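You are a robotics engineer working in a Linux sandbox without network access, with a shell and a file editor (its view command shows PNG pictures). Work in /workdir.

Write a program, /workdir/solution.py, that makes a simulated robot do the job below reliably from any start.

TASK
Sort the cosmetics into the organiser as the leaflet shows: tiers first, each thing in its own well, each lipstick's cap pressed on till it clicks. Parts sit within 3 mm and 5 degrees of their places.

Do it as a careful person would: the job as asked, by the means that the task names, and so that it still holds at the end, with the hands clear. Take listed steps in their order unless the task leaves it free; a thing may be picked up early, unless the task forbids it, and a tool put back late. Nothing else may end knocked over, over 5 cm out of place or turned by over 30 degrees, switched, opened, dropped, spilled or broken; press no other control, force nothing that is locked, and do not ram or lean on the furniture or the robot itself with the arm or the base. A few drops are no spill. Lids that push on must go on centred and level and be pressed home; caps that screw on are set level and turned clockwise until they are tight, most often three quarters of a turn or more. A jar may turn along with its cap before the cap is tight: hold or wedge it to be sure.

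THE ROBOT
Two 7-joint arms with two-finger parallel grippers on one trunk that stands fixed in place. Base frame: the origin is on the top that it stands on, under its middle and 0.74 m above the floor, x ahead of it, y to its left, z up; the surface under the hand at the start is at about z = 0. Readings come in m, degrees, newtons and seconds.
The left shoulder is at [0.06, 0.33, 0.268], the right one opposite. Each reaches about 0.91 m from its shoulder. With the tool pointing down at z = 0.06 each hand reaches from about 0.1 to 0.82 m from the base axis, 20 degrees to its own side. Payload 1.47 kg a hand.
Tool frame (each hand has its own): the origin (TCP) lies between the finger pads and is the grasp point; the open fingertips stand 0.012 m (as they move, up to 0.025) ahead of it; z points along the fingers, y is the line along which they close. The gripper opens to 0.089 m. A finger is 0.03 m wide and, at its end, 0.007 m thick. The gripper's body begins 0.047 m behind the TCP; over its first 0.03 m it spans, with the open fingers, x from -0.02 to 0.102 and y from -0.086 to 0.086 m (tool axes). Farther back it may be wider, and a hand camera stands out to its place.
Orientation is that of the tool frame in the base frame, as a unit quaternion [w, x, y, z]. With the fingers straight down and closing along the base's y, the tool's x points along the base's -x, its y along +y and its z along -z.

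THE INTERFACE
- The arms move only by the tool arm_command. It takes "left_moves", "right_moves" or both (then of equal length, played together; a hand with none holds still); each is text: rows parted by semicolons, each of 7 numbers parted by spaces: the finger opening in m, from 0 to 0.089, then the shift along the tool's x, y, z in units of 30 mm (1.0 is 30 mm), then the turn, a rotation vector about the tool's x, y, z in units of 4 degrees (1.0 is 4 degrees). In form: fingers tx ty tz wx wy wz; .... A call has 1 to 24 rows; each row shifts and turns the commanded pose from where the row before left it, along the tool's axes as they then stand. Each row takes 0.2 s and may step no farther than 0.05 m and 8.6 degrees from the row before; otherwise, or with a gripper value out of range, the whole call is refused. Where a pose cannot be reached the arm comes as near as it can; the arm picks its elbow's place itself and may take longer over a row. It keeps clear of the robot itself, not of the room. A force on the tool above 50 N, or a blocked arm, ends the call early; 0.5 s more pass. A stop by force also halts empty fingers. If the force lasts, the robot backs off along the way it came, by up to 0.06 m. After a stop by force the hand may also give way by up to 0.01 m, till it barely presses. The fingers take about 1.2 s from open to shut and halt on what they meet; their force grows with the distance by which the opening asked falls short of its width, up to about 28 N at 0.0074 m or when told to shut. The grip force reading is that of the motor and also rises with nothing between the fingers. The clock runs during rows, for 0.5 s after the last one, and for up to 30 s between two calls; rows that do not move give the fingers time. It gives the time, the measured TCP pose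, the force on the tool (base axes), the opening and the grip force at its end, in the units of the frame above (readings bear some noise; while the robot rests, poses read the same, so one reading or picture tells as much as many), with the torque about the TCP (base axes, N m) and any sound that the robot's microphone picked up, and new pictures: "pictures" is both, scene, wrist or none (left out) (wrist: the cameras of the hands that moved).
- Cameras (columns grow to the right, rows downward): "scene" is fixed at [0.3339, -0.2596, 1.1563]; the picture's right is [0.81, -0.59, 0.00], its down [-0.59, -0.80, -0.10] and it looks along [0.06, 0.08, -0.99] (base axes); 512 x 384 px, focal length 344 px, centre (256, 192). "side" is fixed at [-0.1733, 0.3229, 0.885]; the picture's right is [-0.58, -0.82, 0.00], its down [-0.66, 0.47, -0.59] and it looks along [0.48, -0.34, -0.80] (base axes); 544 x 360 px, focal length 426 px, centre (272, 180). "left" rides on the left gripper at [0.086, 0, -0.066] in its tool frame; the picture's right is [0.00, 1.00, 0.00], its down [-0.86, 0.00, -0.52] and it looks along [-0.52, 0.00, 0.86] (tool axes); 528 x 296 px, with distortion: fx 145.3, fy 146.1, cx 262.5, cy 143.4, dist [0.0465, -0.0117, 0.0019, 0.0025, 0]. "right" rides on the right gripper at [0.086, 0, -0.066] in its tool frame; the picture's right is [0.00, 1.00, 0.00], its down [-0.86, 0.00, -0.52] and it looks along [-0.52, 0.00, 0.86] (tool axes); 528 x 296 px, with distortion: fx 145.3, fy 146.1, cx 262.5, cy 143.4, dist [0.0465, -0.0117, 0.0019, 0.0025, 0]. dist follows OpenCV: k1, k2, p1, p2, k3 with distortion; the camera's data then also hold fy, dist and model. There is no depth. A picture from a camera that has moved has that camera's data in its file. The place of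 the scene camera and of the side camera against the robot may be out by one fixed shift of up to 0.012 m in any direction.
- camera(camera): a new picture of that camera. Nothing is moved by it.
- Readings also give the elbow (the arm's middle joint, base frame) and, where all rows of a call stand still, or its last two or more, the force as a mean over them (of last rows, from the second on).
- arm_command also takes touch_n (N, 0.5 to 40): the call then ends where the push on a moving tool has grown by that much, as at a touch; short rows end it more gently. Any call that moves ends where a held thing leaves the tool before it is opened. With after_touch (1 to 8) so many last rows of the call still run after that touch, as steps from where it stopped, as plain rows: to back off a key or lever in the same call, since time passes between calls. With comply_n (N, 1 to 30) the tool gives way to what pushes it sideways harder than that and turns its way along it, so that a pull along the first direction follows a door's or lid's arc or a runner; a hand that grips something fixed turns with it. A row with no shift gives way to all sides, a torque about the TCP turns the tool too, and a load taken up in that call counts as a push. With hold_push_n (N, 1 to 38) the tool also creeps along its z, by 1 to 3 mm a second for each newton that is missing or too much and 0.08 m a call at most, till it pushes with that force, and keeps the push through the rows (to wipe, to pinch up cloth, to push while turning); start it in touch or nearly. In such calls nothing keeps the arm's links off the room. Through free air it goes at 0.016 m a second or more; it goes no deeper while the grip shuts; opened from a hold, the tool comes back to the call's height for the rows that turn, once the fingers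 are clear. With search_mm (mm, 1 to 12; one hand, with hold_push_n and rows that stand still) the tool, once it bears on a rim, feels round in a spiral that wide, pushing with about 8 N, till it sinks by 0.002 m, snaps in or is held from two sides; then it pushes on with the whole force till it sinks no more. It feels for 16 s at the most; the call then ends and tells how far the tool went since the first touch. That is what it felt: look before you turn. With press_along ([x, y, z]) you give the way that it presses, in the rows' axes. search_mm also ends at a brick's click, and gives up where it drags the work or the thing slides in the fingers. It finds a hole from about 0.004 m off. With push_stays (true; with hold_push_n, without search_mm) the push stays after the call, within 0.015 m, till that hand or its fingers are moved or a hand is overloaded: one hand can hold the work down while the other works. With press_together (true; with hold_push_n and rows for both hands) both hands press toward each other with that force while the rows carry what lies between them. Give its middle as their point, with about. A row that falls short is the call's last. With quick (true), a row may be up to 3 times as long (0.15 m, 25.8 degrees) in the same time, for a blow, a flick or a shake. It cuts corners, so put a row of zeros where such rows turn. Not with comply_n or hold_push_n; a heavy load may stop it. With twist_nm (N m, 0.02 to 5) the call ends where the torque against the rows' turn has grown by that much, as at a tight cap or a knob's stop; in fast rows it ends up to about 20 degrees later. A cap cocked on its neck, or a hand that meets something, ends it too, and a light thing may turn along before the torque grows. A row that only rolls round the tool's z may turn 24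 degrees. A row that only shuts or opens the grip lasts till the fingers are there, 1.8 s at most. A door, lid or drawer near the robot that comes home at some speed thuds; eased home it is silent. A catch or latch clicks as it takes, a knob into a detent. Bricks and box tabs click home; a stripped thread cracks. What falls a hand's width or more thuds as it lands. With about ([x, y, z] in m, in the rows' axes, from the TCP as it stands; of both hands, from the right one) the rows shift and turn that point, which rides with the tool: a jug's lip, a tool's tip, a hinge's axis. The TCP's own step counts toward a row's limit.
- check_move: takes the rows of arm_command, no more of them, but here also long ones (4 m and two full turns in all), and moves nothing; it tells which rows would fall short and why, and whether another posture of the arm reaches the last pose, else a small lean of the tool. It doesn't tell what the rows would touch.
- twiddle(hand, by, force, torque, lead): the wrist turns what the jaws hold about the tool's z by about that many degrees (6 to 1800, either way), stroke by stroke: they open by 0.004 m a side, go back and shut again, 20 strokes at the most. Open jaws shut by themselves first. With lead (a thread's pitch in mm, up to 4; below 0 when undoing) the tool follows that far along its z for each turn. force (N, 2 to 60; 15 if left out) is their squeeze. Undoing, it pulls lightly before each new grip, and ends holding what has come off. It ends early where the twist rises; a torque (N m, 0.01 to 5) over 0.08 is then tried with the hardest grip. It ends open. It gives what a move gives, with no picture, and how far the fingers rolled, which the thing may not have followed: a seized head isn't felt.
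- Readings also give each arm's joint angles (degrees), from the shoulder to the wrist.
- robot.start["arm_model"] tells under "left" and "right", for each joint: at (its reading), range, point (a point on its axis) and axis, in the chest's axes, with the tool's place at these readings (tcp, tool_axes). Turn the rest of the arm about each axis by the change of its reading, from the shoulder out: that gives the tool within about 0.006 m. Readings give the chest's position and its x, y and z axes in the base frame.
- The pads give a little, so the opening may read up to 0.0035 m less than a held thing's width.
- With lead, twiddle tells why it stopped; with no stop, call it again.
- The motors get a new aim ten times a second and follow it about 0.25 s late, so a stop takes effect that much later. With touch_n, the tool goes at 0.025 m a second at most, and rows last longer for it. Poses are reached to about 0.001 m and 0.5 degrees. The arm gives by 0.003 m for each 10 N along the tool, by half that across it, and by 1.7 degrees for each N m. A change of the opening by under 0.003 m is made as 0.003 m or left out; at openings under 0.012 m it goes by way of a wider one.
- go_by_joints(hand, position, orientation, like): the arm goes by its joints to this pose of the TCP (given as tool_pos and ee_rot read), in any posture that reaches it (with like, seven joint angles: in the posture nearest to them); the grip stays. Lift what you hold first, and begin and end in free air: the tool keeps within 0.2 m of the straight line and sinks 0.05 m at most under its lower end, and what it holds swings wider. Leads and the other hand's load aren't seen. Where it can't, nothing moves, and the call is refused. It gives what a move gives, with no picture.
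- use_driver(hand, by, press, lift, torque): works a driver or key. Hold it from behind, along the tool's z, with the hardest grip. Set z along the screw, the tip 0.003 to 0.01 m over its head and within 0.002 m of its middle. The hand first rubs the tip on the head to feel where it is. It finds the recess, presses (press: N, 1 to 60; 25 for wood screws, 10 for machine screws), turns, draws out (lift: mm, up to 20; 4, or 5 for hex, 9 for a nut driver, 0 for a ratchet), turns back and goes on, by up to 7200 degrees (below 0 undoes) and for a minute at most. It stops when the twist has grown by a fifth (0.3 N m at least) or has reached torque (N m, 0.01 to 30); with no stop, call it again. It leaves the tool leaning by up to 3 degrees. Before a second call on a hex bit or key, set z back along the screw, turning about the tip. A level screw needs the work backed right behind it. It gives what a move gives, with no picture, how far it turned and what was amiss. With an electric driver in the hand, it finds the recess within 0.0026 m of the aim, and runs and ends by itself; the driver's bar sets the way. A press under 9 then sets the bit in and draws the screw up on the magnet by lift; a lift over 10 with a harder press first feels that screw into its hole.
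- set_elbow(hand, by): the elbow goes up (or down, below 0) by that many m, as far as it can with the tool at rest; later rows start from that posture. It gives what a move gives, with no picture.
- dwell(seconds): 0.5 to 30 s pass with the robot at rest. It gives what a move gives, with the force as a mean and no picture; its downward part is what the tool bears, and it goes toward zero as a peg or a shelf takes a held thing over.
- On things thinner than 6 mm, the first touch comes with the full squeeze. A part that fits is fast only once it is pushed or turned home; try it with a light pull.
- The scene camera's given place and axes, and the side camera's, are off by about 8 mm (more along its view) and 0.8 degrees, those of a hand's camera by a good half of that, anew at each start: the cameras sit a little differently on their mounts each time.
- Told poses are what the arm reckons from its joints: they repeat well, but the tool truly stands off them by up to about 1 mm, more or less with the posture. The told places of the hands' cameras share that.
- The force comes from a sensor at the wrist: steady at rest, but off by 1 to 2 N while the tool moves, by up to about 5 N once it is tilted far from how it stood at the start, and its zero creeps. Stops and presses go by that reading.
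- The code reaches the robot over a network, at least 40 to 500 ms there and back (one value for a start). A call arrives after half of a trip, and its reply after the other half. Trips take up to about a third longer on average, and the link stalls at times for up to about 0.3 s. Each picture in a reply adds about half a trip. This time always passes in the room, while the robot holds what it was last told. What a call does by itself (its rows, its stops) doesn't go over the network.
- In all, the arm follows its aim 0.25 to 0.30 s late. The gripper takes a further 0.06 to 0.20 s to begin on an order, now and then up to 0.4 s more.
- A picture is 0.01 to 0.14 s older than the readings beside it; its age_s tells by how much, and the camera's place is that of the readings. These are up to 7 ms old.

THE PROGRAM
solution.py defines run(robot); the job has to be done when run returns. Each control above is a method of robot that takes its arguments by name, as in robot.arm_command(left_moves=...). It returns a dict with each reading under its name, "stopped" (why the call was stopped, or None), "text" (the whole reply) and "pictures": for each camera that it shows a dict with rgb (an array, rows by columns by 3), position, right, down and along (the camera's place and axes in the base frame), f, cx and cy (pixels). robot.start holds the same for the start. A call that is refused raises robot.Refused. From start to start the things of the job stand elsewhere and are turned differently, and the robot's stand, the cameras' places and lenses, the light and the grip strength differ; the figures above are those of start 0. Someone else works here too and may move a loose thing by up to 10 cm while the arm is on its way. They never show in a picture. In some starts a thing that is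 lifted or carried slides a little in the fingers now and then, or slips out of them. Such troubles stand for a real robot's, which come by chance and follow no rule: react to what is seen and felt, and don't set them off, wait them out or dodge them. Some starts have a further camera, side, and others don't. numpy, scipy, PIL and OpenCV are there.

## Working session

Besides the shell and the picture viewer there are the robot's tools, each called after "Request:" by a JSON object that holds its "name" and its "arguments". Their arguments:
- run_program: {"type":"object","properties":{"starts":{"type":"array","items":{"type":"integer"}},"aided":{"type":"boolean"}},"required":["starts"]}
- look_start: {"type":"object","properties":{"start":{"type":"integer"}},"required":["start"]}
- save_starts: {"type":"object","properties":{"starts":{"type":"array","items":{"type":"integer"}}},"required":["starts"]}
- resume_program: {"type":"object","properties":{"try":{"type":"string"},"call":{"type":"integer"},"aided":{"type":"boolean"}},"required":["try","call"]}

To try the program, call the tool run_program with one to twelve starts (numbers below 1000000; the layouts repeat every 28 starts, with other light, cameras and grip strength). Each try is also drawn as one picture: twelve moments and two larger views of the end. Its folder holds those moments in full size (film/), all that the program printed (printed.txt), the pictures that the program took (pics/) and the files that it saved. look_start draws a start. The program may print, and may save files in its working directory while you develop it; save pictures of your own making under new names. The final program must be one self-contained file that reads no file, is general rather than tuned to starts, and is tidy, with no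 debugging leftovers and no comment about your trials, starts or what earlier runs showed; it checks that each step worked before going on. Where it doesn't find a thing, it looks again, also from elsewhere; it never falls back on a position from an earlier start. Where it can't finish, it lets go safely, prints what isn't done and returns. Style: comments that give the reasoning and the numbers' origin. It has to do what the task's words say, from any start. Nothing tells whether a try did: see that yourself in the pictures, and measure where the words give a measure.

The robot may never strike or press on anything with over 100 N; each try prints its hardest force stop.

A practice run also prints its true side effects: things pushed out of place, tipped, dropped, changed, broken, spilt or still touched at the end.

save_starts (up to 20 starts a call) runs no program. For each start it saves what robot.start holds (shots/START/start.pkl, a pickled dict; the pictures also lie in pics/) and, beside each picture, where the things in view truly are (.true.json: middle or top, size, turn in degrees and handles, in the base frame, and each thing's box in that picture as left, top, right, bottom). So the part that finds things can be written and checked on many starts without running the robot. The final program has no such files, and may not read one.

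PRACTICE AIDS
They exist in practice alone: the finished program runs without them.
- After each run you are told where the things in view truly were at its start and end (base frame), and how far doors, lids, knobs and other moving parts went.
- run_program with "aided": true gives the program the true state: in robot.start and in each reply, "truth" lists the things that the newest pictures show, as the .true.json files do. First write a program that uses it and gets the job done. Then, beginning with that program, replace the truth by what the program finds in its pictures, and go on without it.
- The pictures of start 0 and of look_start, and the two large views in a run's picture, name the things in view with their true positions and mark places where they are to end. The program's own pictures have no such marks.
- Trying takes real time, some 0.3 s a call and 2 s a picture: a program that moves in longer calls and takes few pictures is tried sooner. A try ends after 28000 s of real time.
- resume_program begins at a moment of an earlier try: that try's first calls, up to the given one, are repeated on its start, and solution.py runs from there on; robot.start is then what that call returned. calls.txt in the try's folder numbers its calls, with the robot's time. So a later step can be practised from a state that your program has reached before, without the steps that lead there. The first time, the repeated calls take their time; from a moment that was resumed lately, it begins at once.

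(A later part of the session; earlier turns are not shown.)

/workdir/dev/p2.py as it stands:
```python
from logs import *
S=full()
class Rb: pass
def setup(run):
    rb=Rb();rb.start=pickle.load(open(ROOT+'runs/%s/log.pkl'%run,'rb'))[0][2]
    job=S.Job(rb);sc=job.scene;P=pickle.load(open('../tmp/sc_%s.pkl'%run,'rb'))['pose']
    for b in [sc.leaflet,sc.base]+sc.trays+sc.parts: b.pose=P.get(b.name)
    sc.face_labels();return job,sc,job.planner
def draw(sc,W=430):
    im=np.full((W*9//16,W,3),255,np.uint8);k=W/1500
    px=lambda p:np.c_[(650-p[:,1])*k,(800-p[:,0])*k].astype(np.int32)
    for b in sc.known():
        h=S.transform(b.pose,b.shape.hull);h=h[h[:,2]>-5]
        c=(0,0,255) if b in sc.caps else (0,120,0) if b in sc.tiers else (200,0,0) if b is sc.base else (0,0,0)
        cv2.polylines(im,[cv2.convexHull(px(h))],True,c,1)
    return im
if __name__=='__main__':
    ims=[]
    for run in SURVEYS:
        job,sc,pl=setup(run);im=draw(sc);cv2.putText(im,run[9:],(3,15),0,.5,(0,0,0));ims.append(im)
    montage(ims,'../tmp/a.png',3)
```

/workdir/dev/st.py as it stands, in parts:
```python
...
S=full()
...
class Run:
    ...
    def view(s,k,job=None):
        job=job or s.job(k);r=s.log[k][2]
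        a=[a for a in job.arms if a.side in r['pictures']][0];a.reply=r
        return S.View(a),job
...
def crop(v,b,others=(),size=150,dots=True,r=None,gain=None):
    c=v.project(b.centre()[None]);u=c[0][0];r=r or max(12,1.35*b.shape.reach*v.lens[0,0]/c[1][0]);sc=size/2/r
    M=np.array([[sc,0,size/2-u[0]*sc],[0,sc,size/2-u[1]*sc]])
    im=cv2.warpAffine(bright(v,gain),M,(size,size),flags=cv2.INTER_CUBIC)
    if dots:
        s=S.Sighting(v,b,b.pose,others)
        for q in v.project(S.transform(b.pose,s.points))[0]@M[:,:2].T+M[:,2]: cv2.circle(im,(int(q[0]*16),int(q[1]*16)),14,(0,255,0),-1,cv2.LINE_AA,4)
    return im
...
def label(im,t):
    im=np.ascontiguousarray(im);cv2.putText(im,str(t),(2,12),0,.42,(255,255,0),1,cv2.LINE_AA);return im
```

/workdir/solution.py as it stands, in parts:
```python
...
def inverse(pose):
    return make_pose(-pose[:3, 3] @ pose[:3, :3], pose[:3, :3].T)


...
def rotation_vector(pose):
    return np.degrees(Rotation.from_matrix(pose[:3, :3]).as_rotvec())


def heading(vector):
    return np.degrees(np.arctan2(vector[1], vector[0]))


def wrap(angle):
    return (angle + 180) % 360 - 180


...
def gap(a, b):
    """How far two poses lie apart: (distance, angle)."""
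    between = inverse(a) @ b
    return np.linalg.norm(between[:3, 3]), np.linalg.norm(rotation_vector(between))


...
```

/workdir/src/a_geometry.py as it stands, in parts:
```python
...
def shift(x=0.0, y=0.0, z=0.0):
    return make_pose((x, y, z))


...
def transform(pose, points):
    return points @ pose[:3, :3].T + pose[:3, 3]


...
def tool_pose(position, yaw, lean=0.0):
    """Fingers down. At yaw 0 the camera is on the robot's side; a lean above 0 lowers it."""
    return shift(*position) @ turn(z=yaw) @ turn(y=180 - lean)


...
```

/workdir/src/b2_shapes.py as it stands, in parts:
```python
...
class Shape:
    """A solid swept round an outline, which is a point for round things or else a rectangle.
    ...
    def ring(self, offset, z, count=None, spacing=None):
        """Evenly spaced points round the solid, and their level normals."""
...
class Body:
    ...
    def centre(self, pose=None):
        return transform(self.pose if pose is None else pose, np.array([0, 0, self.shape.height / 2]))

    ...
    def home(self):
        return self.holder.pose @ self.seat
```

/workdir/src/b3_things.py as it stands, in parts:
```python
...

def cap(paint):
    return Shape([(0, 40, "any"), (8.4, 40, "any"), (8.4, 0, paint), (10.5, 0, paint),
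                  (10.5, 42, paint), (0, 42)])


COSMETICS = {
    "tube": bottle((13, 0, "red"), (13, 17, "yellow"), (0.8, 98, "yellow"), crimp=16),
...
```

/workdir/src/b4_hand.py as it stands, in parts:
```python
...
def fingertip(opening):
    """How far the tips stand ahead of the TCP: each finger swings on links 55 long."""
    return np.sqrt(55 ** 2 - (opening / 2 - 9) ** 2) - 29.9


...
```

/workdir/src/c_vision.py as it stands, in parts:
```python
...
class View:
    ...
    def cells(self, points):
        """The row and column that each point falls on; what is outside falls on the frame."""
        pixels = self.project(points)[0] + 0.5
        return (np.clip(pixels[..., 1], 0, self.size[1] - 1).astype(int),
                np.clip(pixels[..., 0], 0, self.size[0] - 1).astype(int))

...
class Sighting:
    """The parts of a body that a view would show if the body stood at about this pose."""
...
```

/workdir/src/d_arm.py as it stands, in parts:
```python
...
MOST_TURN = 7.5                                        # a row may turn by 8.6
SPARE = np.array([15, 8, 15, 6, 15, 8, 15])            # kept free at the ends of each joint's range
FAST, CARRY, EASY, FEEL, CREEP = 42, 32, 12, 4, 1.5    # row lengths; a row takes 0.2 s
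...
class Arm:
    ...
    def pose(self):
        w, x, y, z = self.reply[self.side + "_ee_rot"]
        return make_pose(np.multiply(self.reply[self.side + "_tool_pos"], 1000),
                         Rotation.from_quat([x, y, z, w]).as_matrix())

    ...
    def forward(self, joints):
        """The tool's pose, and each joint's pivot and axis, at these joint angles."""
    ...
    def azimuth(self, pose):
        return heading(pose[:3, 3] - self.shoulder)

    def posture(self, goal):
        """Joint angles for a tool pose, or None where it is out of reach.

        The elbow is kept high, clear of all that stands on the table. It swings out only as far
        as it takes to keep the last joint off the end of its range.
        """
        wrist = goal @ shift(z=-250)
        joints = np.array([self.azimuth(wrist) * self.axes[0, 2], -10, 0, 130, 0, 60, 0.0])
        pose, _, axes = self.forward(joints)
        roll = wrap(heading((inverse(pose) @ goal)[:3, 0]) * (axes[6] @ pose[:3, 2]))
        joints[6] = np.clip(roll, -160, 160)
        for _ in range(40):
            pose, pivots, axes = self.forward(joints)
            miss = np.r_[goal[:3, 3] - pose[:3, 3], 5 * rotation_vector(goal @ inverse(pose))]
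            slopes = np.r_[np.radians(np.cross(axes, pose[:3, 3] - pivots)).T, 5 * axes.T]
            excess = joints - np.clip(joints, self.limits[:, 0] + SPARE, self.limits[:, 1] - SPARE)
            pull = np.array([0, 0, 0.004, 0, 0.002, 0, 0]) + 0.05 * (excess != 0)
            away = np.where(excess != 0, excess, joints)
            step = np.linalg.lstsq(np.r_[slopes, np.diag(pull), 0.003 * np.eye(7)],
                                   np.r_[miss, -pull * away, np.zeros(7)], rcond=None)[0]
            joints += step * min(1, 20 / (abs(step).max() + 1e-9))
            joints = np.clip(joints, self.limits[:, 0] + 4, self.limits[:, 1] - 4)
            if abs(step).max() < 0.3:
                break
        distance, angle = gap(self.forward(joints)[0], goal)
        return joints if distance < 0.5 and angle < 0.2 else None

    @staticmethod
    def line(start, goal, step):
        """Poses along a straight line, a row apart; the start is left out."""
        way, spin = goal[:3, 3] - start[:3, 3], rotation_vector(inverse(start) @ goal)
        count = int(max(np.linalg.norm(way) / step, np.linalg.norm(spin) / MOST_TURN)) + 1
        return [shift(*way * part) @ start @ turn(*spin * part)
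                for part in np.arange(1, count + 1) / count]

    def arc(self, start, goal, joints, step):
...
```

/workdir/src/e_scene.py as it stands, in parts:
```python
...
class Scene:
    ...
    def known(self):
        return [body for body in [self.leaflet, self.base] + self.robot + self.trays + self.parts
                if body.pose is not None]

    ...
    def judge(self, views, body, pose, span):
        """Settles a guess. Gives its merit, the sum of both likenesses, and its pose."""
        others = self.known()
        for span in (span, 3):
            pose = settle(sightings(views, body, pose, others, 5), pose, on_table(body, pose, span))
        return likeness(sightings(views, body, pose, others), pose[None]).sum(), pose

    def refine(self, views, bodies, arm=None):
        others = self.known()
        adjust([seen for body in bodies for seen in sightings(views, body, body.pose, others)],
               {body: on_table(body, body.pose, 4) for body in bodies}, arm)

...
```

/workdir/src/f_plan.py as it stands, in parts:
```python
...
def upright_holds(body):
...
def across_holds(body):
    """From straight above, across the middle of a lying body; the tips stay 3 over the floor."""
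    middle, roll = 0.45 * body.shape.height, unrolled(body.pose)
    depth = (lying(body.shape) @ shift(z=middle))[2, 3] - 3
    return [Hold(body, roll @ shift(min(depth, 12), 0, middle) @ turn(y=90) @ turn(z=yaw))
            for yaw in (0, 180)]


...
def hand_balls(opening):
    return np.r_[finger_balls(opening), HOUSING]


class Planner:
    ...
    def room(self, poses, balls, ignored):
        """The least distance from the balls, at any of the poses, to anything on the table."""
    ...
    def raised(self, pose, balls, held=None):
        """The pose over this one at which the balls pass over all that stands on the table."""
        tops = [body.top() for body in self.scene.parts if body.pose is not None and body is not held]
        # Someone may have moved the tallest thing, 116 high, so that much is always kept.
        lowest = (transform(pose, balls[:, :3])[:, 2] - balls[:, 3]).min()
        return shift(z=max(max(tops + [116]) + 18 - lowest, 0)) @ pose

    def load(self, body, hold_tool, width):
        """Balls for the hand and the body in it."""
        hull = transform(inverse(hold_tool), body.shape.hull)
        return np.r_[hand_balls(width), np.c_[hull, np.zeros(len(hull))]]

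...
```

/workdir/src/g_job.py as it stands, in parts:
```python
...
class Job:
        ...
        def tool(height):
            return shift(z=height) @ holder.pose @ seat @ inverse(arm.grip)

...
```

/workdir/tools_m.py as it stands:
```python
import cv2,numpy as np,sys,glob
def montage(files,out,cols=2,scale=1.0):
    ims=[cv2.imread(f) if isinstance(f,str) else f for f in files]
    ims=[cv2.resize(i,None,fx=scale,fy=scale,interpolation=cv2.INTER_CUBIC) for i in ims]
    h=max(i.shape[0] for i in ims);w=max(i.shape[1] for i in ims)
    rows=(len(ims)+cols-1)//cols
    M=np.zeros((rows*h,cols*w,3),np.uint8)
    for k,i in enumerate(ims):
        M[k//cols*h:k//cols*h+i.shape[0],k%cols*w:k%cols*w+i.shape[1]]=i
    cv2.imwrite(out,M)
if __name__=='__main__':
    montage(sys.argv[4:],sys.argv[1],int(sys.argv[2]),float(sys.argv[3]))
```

View /workdir/tmp/a.png

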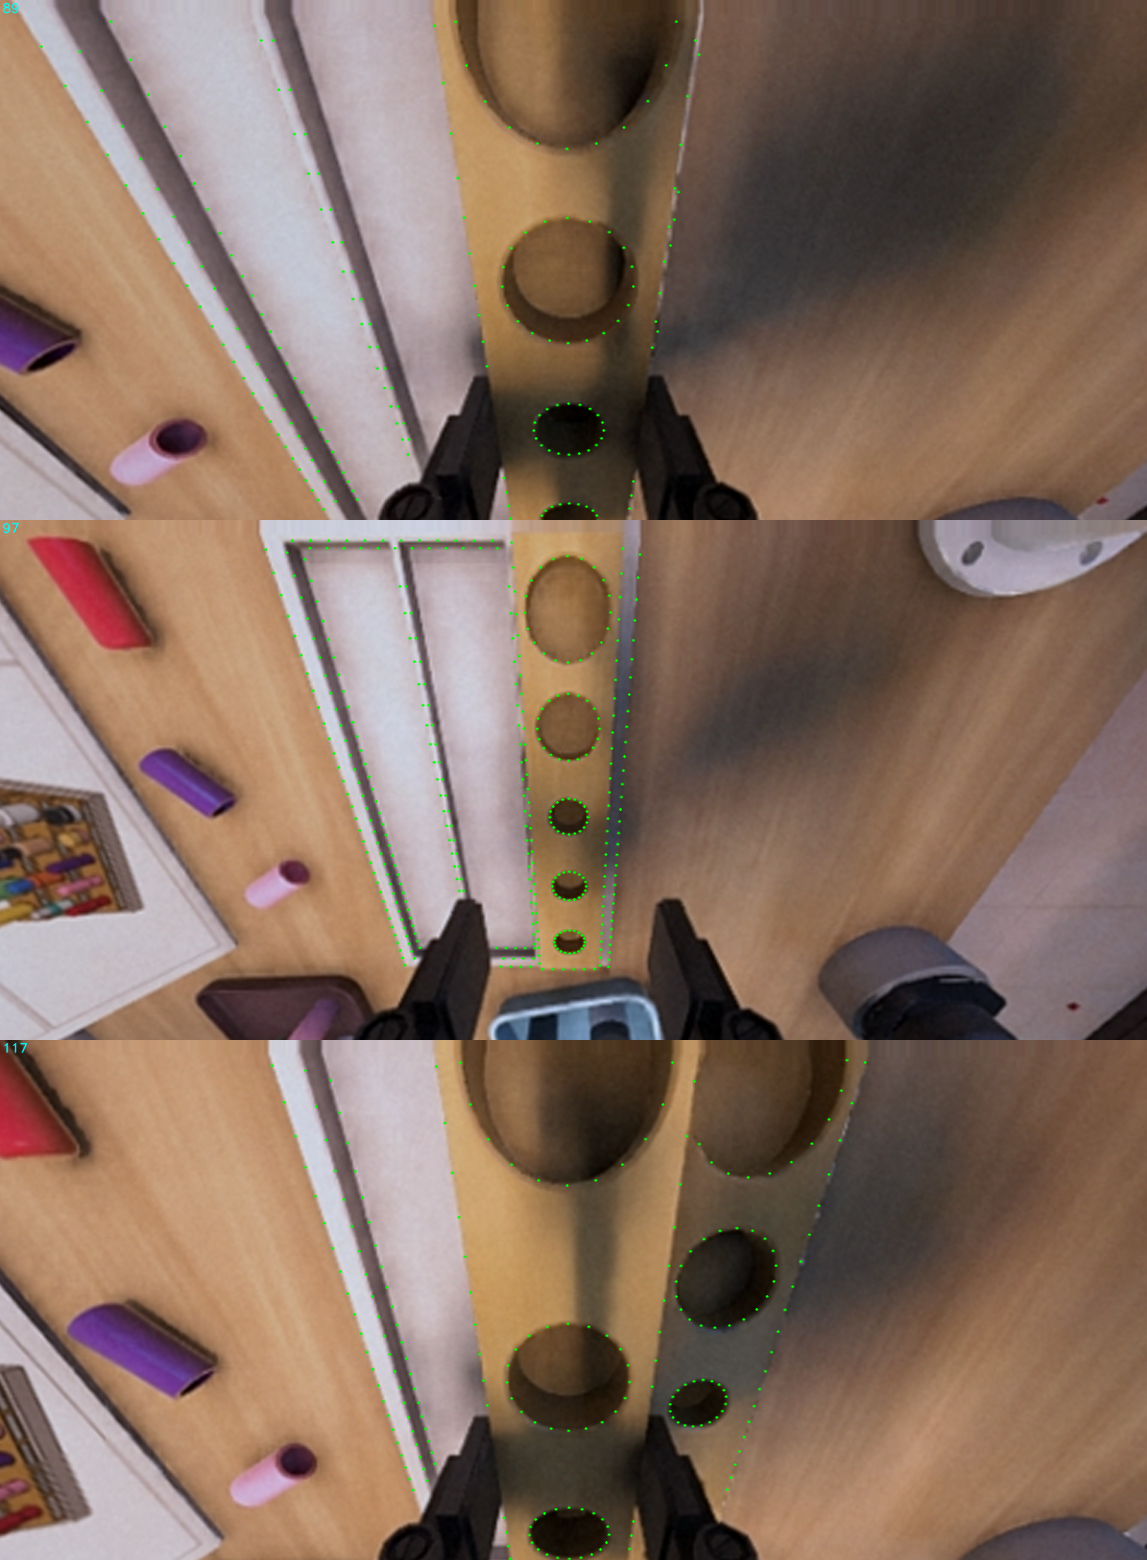

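```bash
cd /workdir && python3 - <<'EOF'
p='src/b3_things.py';s=open(p).read()
a=s.index('def cap(paint):');b=s.index('COSMETICS = {')
s=s[:a]+'''def cap(paint):
    """Its foot is its mouth."""
    return Shape([(0, 0, "any"), (10.5, 0, paint), (10.5, 41, paint), (9.3, 42, paint), (0, 42)])


'''+s[b:]
open(p,'w').write(s)
EOF
cd dev && export OMP_NUM_THREADS=1 && cat > q3.py <<'EOF'
from st import *
R=Run('015_start0')
for k in (140,211):
    v,job=R.view(k);sc=job.scene;b=sc.base
    print(k,v.clear[v.cells(S.transform(b.pose,b.shape.hull))].mean(),len(S.Sighting(v,b,b.pose,sc.known()).points))
import p2
def why(pl,arm,tool,body,hold,under=None):
    balls=S.hand_balls(hold.opening);balls[:len(balls)-len(S.HOUSING),2]+=0.5*(S.fingertip(hold.width)-S.fingertip(hold.opening))
    ps=[S.shift(z=z)@tool for z in (4,25,50,80,120)];K=pl.scene.known()
    r=min((pl.room(ps,balls,[o for o in K if o is not b]),b.name) for b in K if b not in (body,under))
    q=[arm.posture(p) is not None for p in (tool,pl.raised(tool,pl.load(body,hold.tool,hold.width),body))]
    return '%.0f %s %s'%(r[0],r[1][:8],''.join('ny'[int(x)] for x in q))
for run,name in (('013_start1','purple cap'),('013_start2','red cap'),('013_start14','pink cap'),('013_start23','low tier'),('013_start21','low tier'),('013_start21','middle tier'),('013_start8','low tier'),('013_start8','wax'),('013_start21','glitter'),('013_start14','glitter'),('013_start4','wax')):
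    job,sc,pl=p2.setup(run)
    for b in sc.parts:
        if b.name==name: break
        if 'cap' in name and b not in sc.tiers: continue
        b.pose=b.home();b.done=True
    b=[x for x in sc.parts if x.name==name][0]
    H=S.across_holds(b) if 'cap' in name else S.upright_holds(b)[:2] if 'tier' in name else S.upright_holds(b)[::3]
    print(run[9:],name,b.centre(),b.home()[:2,3] if b.holder.pose is not None else '')
    for a in job.arms[:1 if 'tier' in name else 2]:
        print('  ',a.side[0],'pick',[why(pl,a,b.pose@h.tool,b,h) for h in H])
        if 'cap' not in name: print('     home',[why(pl,a,b.home()@h.tool,b,h,b.holder) for h in H])
EOF
python3 q3.py | tr -d "'"
```

```text
140 0.9083333333333333 35
211 0.6666666666666666 0
1 purple cap [ 440.76 -122.88   10.5 ] 
   r pick [-5 high tie yy, -5 high tie yy]
   l pick [-5 high tie yy, -5 high tie yy]
2 red cap [ 153.36 -189.33   10.5 ] [219.55 172.42]
   r pick [47 low tier ny, 25 robot ny]
   l pick [47 low tier yy, 25 robot yy]
14 pink cap [390.45 -39.09  10.5 ] [253.33 493.33]
   r pick [-6 high tie yy, -6 high tie yy]
   l pick [-6 high tie yy, -6 high tie yy]
23 low tier [ 406.16 -540.61   12.5 ] [ 277.23 -371.77]
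   r pick [-1 base yy, -1 base yy]
     home [93 robot ny, 93 robot ny]
21 low tier [ 339.62 -392.91   12.5 ] [ 227.4  -210.01]
   r pick [12 base yy, 12 base yy]
     home [86 robot ny, 55 robot ny]
21 middle tier [ 193.67 -476.51   20.  ] [ 278.   -210.05]
   r pick [37 robot ny, 83 robot ny]
     home [9 low tier yy, 9 low tier yy]
8 low tier [ 270.   -351.61   12.5 ] [ 177.55 -159.6 ]
   r pick [20 middle t ny, 20 middle t ny]
     home [92 robot ny, 38 robot ny]
8 wax [179.24  55.76  23.  ] [ 177.55 -257.1 ]
   r pick [14 blue tra yy, 11 blue tra yy, 12 blue tra yy, 11 blue tra yy, 14 blue tra yy, 11 blue tra yy, 12 blue tra yy, 11 blue tra yy]
     home [-16 milk ny, -4 middle t ny, -31 robot ny, -32 robot ny, -16 milk ny, -4 middle t ny, -9 blusher ny, -9 blusher ny]
   l pick [14 blue tra yy, 11 blue tra yy, 12 blue tra yy, 11 blue tra yy, 14 blue tra yy, 11 blue tra yy, 12 blue tra yy, 11 blue tra yy]
     home [-16 milk yy, -4 middle t yy, -31 robot yy, -32 robot yy, -16 milk yy, -4 middle t yy, -9 blusher yy, -9 blusher yy]
21 glitter [227.88 149.09  21.5 ] [ 227.36 -258.76]
   r pick [18 blue tra yy, 16 blue tra yy, 24 blue tra yy, 16 blue tra yy, 18 blue tra yy, 16 blue tra yy, 24 blue tra yy, 16 blue tra yy]
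     home [-10 foundati ny, -3 foundati ny, 1 purple l ny, -2 middle t ny, -10 foundati ny, -3 kabuki ny, -15 blusher ny, -5 mascara ny]
   l pick [18 blue tra yy, 16 blue tra yy, 24 blue tra yy, 16 blue tra yy, 18 blue tra yy, 16 blue tra yy, 24 blue tra yy, 16 blue tra yy]
     home [-10 foundati yy, -3 foundati yy, 1 purple l yy, -2 middle t yy, -10 foundati yy, -3 kabuki yy, -15 blusher yy, -5 mascara yy]
14 glitter [242.58 430.    21.5 ] [227.5   -9.02]
   r pick [15 blue tra nn, 13 blue tra nn, 24 blue tra nn, 13 blue tra nn, 15 blue tra nn, 13 blue tra nn, 24 blue tra nn, 13 blue tra nn]
     home [-10 foundati yy, -3 foundati yy, 1 purple l yy, -2 middle t yy, -10 foundati yy, -3 kabuki yy, -15 blusher yy, -5 mascara yy]
   l pick [15 blue tra ny, 13 blue tra ny, 24 blue tra ny, 13 blue tra ny, 15 blue tra ny, 13 blue tra ny, 24 blue tra ny, 13 blue tra ny]
     home [-10 foundati yy, -3 foundati yy, 1 purple l yy, -2 middle t yy, -10 foundati yy, -3 kabuki yy, -15 blusher yy, -5 mascara yy]
4 wax [153.48 -22.58  23.  ] [ 277.98 -357.49]
   r pick [14 blue tra yy, 13 blue tra yy, 15 blue tra yy, 13 blue tra yy, 14 blue tra yy, 13 blue tra yy, 8 robot yy, 10 robot yy]
     home [-16 milk ny, -4 middle t ny, 3 glitter ny, -4 middle t ny, -16 milk ny, -4 middle t ny, -9 blusher ny, -9 blusher ny]
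   l pick [14 blue tra yy, 13 blue tra yy, 15 blue tra yy, 13 blue tra yy, 14 blue tra yy, 13 blue tra yy, 8 robot yy, 10 robot yy]
     home [-16 milk yn, -4 middle t yn, 3 glitter yn, -4 middle t yn, -16 milk yn, -4 middle t yn, -9 blusher yn, -9 blusher yn]
```

```bash
cd /workdir/dev && export OMP_NUM_THREADS=1 && cat > q4.py <<'EOF'
import p2
from p2 import *
job,sc,pl=setup('013_start8');a=job.arms[0]
print(a.pivots,a.tool[:3,3])
for z in (40,80,160):
  for r in (120,140,160,180,200,220,240,260):
    q=a.posture(S.tool_pose((60+r,-330,z),0));print(z,r,None if q is None else q.round(),end=' | ')
  print()
for q4 in (150,160,170,177,181):
    p,piv,ax=a.forward(np.array([0,0,0,q4,0,60,0.]));print(q4,np.linalg.norm(piv[5]-piv[1]),np.linalg.norm(piv[6]-piv[1]),np.linalg.norm(p[:3,3]-piv[5]))
EOF
python3 q4.py
```

```text
[[  60.  -329.9  268.1]
 [  60.  -329.9  268.1]
 [   9.5 -381.9  552. ]
 [  49.5 -350.4  564.9]
 [ 323.4 -131.   577.6]
 [ 323.4 -131.   577.6]
 [ 382.4  -83.1  480.6]] [382.5 -83.1 330.8]
40 120 None | 40 140 None | 40 160 None | 40 180 None | 40 200 None | 40 220 None | 40 240 [-27. -24.  36. 174.  30.  29. 160.] | 40 260 [-34. -20.  42. 170.  29.  28. 161.] | 
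80 120 None | 80 140 None | 80 160 None | 80 180 None | 80 200 None | 80 220 [-23. -43.  31. 176.  29.  46. 160.] | 80 240 [-26. -36.  33. 172.  28.  43. 160.] | 80 260 [-30. -31.  36. 168.  28.  41. 160.] | 
160 120 [ -42. -103.   30.  176.   31.  106.  140.] | 160 140 [-21. -86.  19. 177.  19.  89. 160.] | 160 160 [-22. -77.  21. 175.  20.  82. 160.] | 160 180 [-23. -70.  22. 172.  21.  77. 160.] | 160 200 [-24. -63.  24. 170.  22.  72. 160.] | 160 220 [-26. -56.  25. 167.  23.  68. 160.] | 160 240 [-28. -50.  27. 164.  23.  64. 160.] | 160 260 [-30. -45.  30. 161.  23.  61. 160.] | 
150 293.0246028860143 320.2092791659547 258.2269602917734
160 242.51974026264594 269.3675174463522 258.2269602917735
170 190.84241156973343 222.35682194134966 258.2269602917734
177 154.542326468296 194.23519979876755 258.2269602917734
181 134.04276788861094 181.01956069588906 258.22696029177337
```

```bash
cd /workdir && grep -rn "check_move" --include=*.py dev runs/00*/solution.py runs/010*/solution.py | head -3; grep -h -i -A3 "check_move" runs/0*/calls.txt | head -5; python3 - <<'EOF'
p='src/d_arm.py';s=open(p).read()
a=s.index('    def posture(self, goal):');b=s.index('    @staticmethod')
s=s[:a]+'''    def solve(self, goal, joints, upright=1.0):
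        """Joint angles for a tool pose, from a first guess, or None if there are none near that.

        With upright, the elbow is drawn up, clear of all that stands on the table. It swings out
        only as far as it takes to keep the joints off the ends of their ranges.
        """
        for _ in range(40):
            pose, pivots, axes = self.forward(joints)
            miss = np.r_[goal[:3, 3] - pose[:3, 3], 5 * rotation_vector(goal @ inverse(pose))]
            slopes = np.r_[np.radians(np.cross(axes, pose[:3, 3] - pivots)).T, 5 * axes.T]
            excess = joints - np.clip(joints, self.limits[:, 0] + SPARE, self.limits[:, 1] - SPARE)
            pull = upright * np.array([0, 0, 0.004, 0, 0.002, 0, 0]) + 0.05 * (excess != 0)
            away = np.where(excess != 0, excess, joints)
            step = np.linalg.lstsq(np.r_[slopes, np.diag(pull), 0.003 * np.eye(7)],
                                   np.r_[miss, -pull * away, np.zeros(7)], rcond=None)[0]
            joints = np.clip(joints + step * min(1, 20 / (abs(step).max() + 1e-9)),
                             self.limits[:, 0] + 4, self.limits[:, 1] - 4)
            if abs(step).max() < 0.3:
                break
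        distance, angle = gap(self.forward(joints)[0], goal)
        return joints if distance < 0.5 and angle < 0.2 else None

    def posture(self, goal):
        """Joint angles for a tool pose, or None where it is out of reach.

        Low down and within 260 of the shoulder the elbow can't fold enough unless it swings out.
        """
        wrist = goal @ shift(z=-250)
        near = np.linalg.norm(wrist[:3, 3] - self.shoulder) < 290
        for swing in (0, -50 * self.outward, 50 * self.outward) if near else (0,):
            joints = np.array([self.azimuth(wrist) - swing, -10, swing, 130, swing, 60, 0.0])
            pose, _, axes = self.forward(joints)
            roll = wrap(heading((inverse(pose) @ goal)[:3, 0]) * (axes[6] @ pose[:3, 2]))
            joints[6] = np.clip(roll, -160, 160)
            joints = self.solve(goal, joints)
            if joints is not None:
                break
        return joints

'''+s[b:]
s=s.replace("SPARE = np.array([15, 8, 15, 6, 15, 8, 15])","SPARE = np.array([15, 8, 15, 9, 15, 8, 15])")
open(p,'w').write(s)
EOF
cd dev; cat > q4.py <<'EOF'
import p2
from p2 import *
job,sc,pl=setup('013_start8');print([a.axes[0] for a in job.arms])
for a in job.arms[:1]:
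 for yaw in (0,90,180):
  for r in (140,160,180,200,220,240):
    q=a.posture(S.tool_pose((60+r,a.shoulder[1],40),yaw));print(yaw,r,None if q is None else (q.round(),a.forward(q)[1][3].round()))
EOF
OMP_NUM_THREADS=1 python3 q4.py
```

```text
runs/003_start0/solution.py:39:    print(robot.check_move(right_moves='0.089 -30 0 0 0 0 0')['text'])
runs/003_start0/solution.py:40:    print(robot.check_move(right_moves='0.089 0 0 0 0 0 45'))
9 12.4 s check_move
10 12.4 s check_move
[array([0., 0., 1.]), array([ 0.,  0., -1.])]
0 140 None
0 160 None
0 180 None
0 200 (array([-49., -67.,  75., 176.,  74.,  68., 135.]), array([-76., -97., 394.]))
0 220 (array([-37., -35.,  53., 176.,  49.,  38., 149.]), array([ -30., -211.,  526.]))
0 240 (array([-27., -24.,  37., 174.,  30.,  29., 160.]), array([   3., -265.,  553.]))
90 140 None
90 160 None
90 180 None
90 200 (array([ 49., -67., -75., 176., -74.,  68., 135.]), array([ -76., -563.,  394.]))
90 220 (array([ 37., -35., -53., 176., -49.,  38., 121.]), array([ -30., -449.,  526.]))
90 240 (array([ -0., -21.,  -0., 175.,  -0.,  26.,  90.]), array([   4., -330.,  560.]))
180 140 None
180 160 None
180 180 None
180 200 (array([ 49., -67., -75., 176., -74.,  68.,  45.]), array([ -76., -563.,  395.]))
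180 220 (array([ 37., -35., -53., 176., -48.,  38.,  31.]), array([ -30., -448.,  526.]))
180 240 (array([  0., -21.,  -0., 175.,  -0.,  26.,   0.]), array([   4., -330.,  560.]))
```

```bash
cd /workdir && grep -i -B0 -A2 "row" runs/003_start0/printed.txt | cut -c1-700 | tail -12; cd dev; python3 - <<'EOF'
from logs import *
log=pickle.load(open('../runs/015_start0/log.pkl','rb'))
print(set(r['stopped'] for n,k,r in log if isinstance(r,dict) and r['stopped'] and 'row 6' in r['stopped']))
print(log[94][2]['text'][:700]); print(log[94][2].keys())
EOF
awk '{print $1,$2}' ../runs/015_start0/calls.txt | sed -n '70p;98p;126p'; grep ' travel ' ../runs/015_start0/notes.txt | awk '{g=$(NF-3); if (g>3) print}' | cut -c1-200 | head
```

```text
right hand would fall short: row 1 (row 1: the arm is stretched; short by 0.59 m and 0.0 degrees; no clear posture reaches the last pose from here)
{'stopped': None, 'text': 'every row is in reach', 'every row is in reach': '', 'truth': [{'name': 'low tier', 'centre': [0.333, -0.354, 0.013], 'size': [0.25, 0.046, 0.025], 'yaw': 3.0, 'tilt': 0, 'foot_top_z': [0.0, 0.025]}, {'name': 'lipstick', 'centre': [0.255, 0.254, 0.038], 'size': [0.021, 0.021, 0.07], 'yaw': -75.0, 'tilt': 0, 'foot_top_z': [0.003, 0.073]}, {'name': 'lipstick', 'centre': [0.193, 0.238, 0.038], 'size': [0.021, 0.021, 0.07], 'yaw': -75.0, 'tilt': 0, 'foot_top_z': [0.003, 0.073]}, {'name': 'lipstick', 'centre': [0.225, 0.114, 0.038], 'size': [0.021, 0.021, 0.07], 'yaw': -75.0, 'tilt': 0, 'foot_top_z': [0.003, 0.073]}, {'name': 'glitter pot', 'centre': [0.209, 0.176, 0.02
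{'stopped in row 6 (right hand): it sank and bears again, or is held from two sides; the commanded pose is now the measured one', "stopped in row 6 (right hand): the force on the tool changed by as much as was asked; the commanded pose now lies on the row's line, as far along as the tool got"}
clock: 217.3
left_tool_pos: [0.1302, 0.7001, 0.2997]
left_ee_rot: [-0.001, 0.765, 0.644, 0.0]
left_ft_force: [-0.2, -0.2, -0.2]
left_mean force: [-0.19, -0.17, -0.27]
left_ft_torque: [0.02, -0.02, 0.0]
left_gripper_width: 0.0888
left_grasp_force: 0.1
left_joint angles: [-75.8, -19.9, -2.9, 125.0, -1.2, 74.8, 1.9]
left_elbow: [0.0449, 0.282, 0.561]
right_tool_pos: [0.2767, -0.1604, 0.0472]
right_ee_rot: [-0.003, -0.706, 0.708, -0.006]
right_ft_force: [-0.1, 0.4, 1.1]
right_mean force: [-1.09, -1.91, 4.45]
right_ft_torque: [-0.01, -0.02, 0.02]
right_gripper_width: 0.046
right_grasp_force: 28.0
right_joint angles: [23.4, -15.2, 17.5, 167.7, 8.4, 27.4, 122.8]
right_elbow: [0.0279, -0.3268, 0.564
dict_keys(['stopped', 'text', 'clock', 'left_tool_pos', 'left_ee_rot', 'left_ft_force', 'left_mean force', 'left_ft_torque', 'left_gripper_width', 'left_grasp_force', 'left_joint angles', 'left_elbow', 'right_tool_pos', 'right_ee_rot', 'right_ft_force', 'right_mean force', 'right_ft_torque', 'right_gripper_width', 'right_grasp_force', 'right_joint angles', 'right_elbow', "right joints allow a turn about the tool's z of", 'the right tool went since the first touch', 'chest position', 'chest axes', 'stopped in row 6 (right hand)', 'pictures'])
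70 171.8
98 223.2
126 271.4
```

```bash
cd /workdir/dev && export OMP_NUM_THREADS=1 && grep -e MOUTH -e 'purple cap' ../runs/015_start0/notes.txt | grep -v -e stock -e 'no room' | cut -c1-100 | head -24; cat > q5.py <<'EOF'
from st import *
R=Run('015_start0');ims=[]
for n,ks in (('red cap',(295,299,307,311,316,326)),('pink cap',(396,403,415,419,424,435,441,446,453,457,462,472))):
    for k in ks:
        v,job=R.view(k);sc=job.scene;b=sc.by[n]
        if b.pose is None: b.pose=R.states[469]['pose'][n]
        m,b.pose=sc.judge([v],b,b.pose,5);sc.refine([v],[b])
        eye=S.transform(S.inverse(b.pose),v.eye);z=0 if eye[2]<21 else 42
        L=np.log(v.smooth+8).mean(2);at=lambda p:L[v.cells(S.transform(b.pose,p))]
        d=at(np.vstack([b.shape.ring(r,z,12)[0] for r in (2,4,6)]));tb=L[v.cells(S.transform(S.shift(*b.centre()[:2]),b.shape.ring(34,0,24)[0]))]
        print(k,'%.2f'%m,b.centre(),'%.1f'%S.heading(b.pose[:3,2]),'disc',np.percentile(d,[10,50,90])-np.median(tb))
        ims.append(label(crop(v,b,sc.known(),150,gain=1.8),k))
montage(ims,'../tmp/a.png',9)
EOF
python3 q5.py
```

```text
69 found purple cap 1.08 [530 -189 10.5] .00
299 MOUTH red cap -1.51 -.15
403 MOUTH pink cap -1.11 -.71
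415  nb purple cap 1.02 498
446 MOUTH pink cap -.11 -1.20
822 confirm purple cap .92 [-.76 -1.70 .00] 1.30
826 confirm purple cap .78 [.51 3.7 .00] 2.42
826 MOUTH purple cap -.28 -1.74
826 PLAN over purple cap right [548 -650 10.5] .00
836 confirm purple cap 1.08 [1.31 -1.60 .00] 2.26
840 confirm purple cap .63 [-.32 -.26 .00] .78
844 width purple cap 20.4 20.9
845 confirm purple cap .72 [-.06 -.57 .00] 1.72
853 down purple cap [-.19 -.18 .79]
856 confirm purple cap 1.14 [.03 -.74 .00] 1.64
861 confirm purple cap 1.10 [-.31 -.06 .00] 2.37
865 confirm purple cap .94 [2.21 -2.11 .00] 4.2
865 MOUTH purple cap -1.95 .03
865 PLAN over purple cap right [230 -640 .00] 1.00
873 confirm purple cap 1.03 [-2.25 1.89 .00] 2.26
877 confirm purple cap .87 [-.03 .82 .00] .34
881 width purple cap 20.8 20.9
882 confirm purple cap .74 [.11 .47 .00] .10
887 TROUBLE something is in the way of the purple cap
295 1.24 [ 511.42 -266.96   10.5 ] 96.3 disc [-2.26 -2.14 -2.  ]
299 1.25 [ 510.64 -268.54   10.5 ] 96.0 disc [-0.64 -0.5  -0.34]
307 1.31 [ 511.46 -265.5    10.5 ] 95.8 disc [-0.43 -0.32 -0.27]
311 1.24 [ 510.21 -266.09   10.5 ] 97.4 disc [0.29 0.31 0.5 ]
316 1.19 [ 509.65 -266.51   10.5 ] 104.6 disc [-0.07  0.01  0.06]
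326 0.97 [ 439.42 -551.39   21.  ] 0.0 disc [-0.3  -0.25 -0.15]
396 1.08 [492.85 -98.34  10.5 ] 30.5 disc [-0.8  -0.69 -0.64]
403 0.93 [493.48 -97.42  10.5 ] 33.6 disc [-0.84 -0.73 -0.58]
415 1.03 [494.38 -96.78  10.5 ] 31.2 disc [-0.29 -0.2  -0.04]
419 0.62 [493.37 -97.92  10.5 ] 31.7 disc [-0.09  0.05  0.2 ]
424 0.87 [ 494.35 -104.99   10.5 ] 44.5 disc [0.27 0.39 0.54]
435 1.21 [ 530.94 -643.73   10.5 ] -91.8 disc [-0.47 -0.38 -0.26]
441 0.98 [ 531.2  -643.49   10.5 ] -92.6 disc [-0.18  0.04  0.18]
446 1.18 [ 530.89 -642.02   10.5 ] 88.3 disc [-0.97 -0.84 -0.63]
453 0.70 [ 531.63 -643.1    10.5 ] 87.8 disc [-0.1   0.03  0.08]
457 0.90 [ 531.04 -642.26   10.5 ] 87.9 disc [-0.37 -0.14 -0.09]
462 0.80 [ 528.71 -642.66   10.5 ] 88.6 disc [-0.38 -0.23  0.04]
472 0.37 [ 230.87 -635.57   21.  ] 0.0 disc [-1.09 -1.   -0.39]
```

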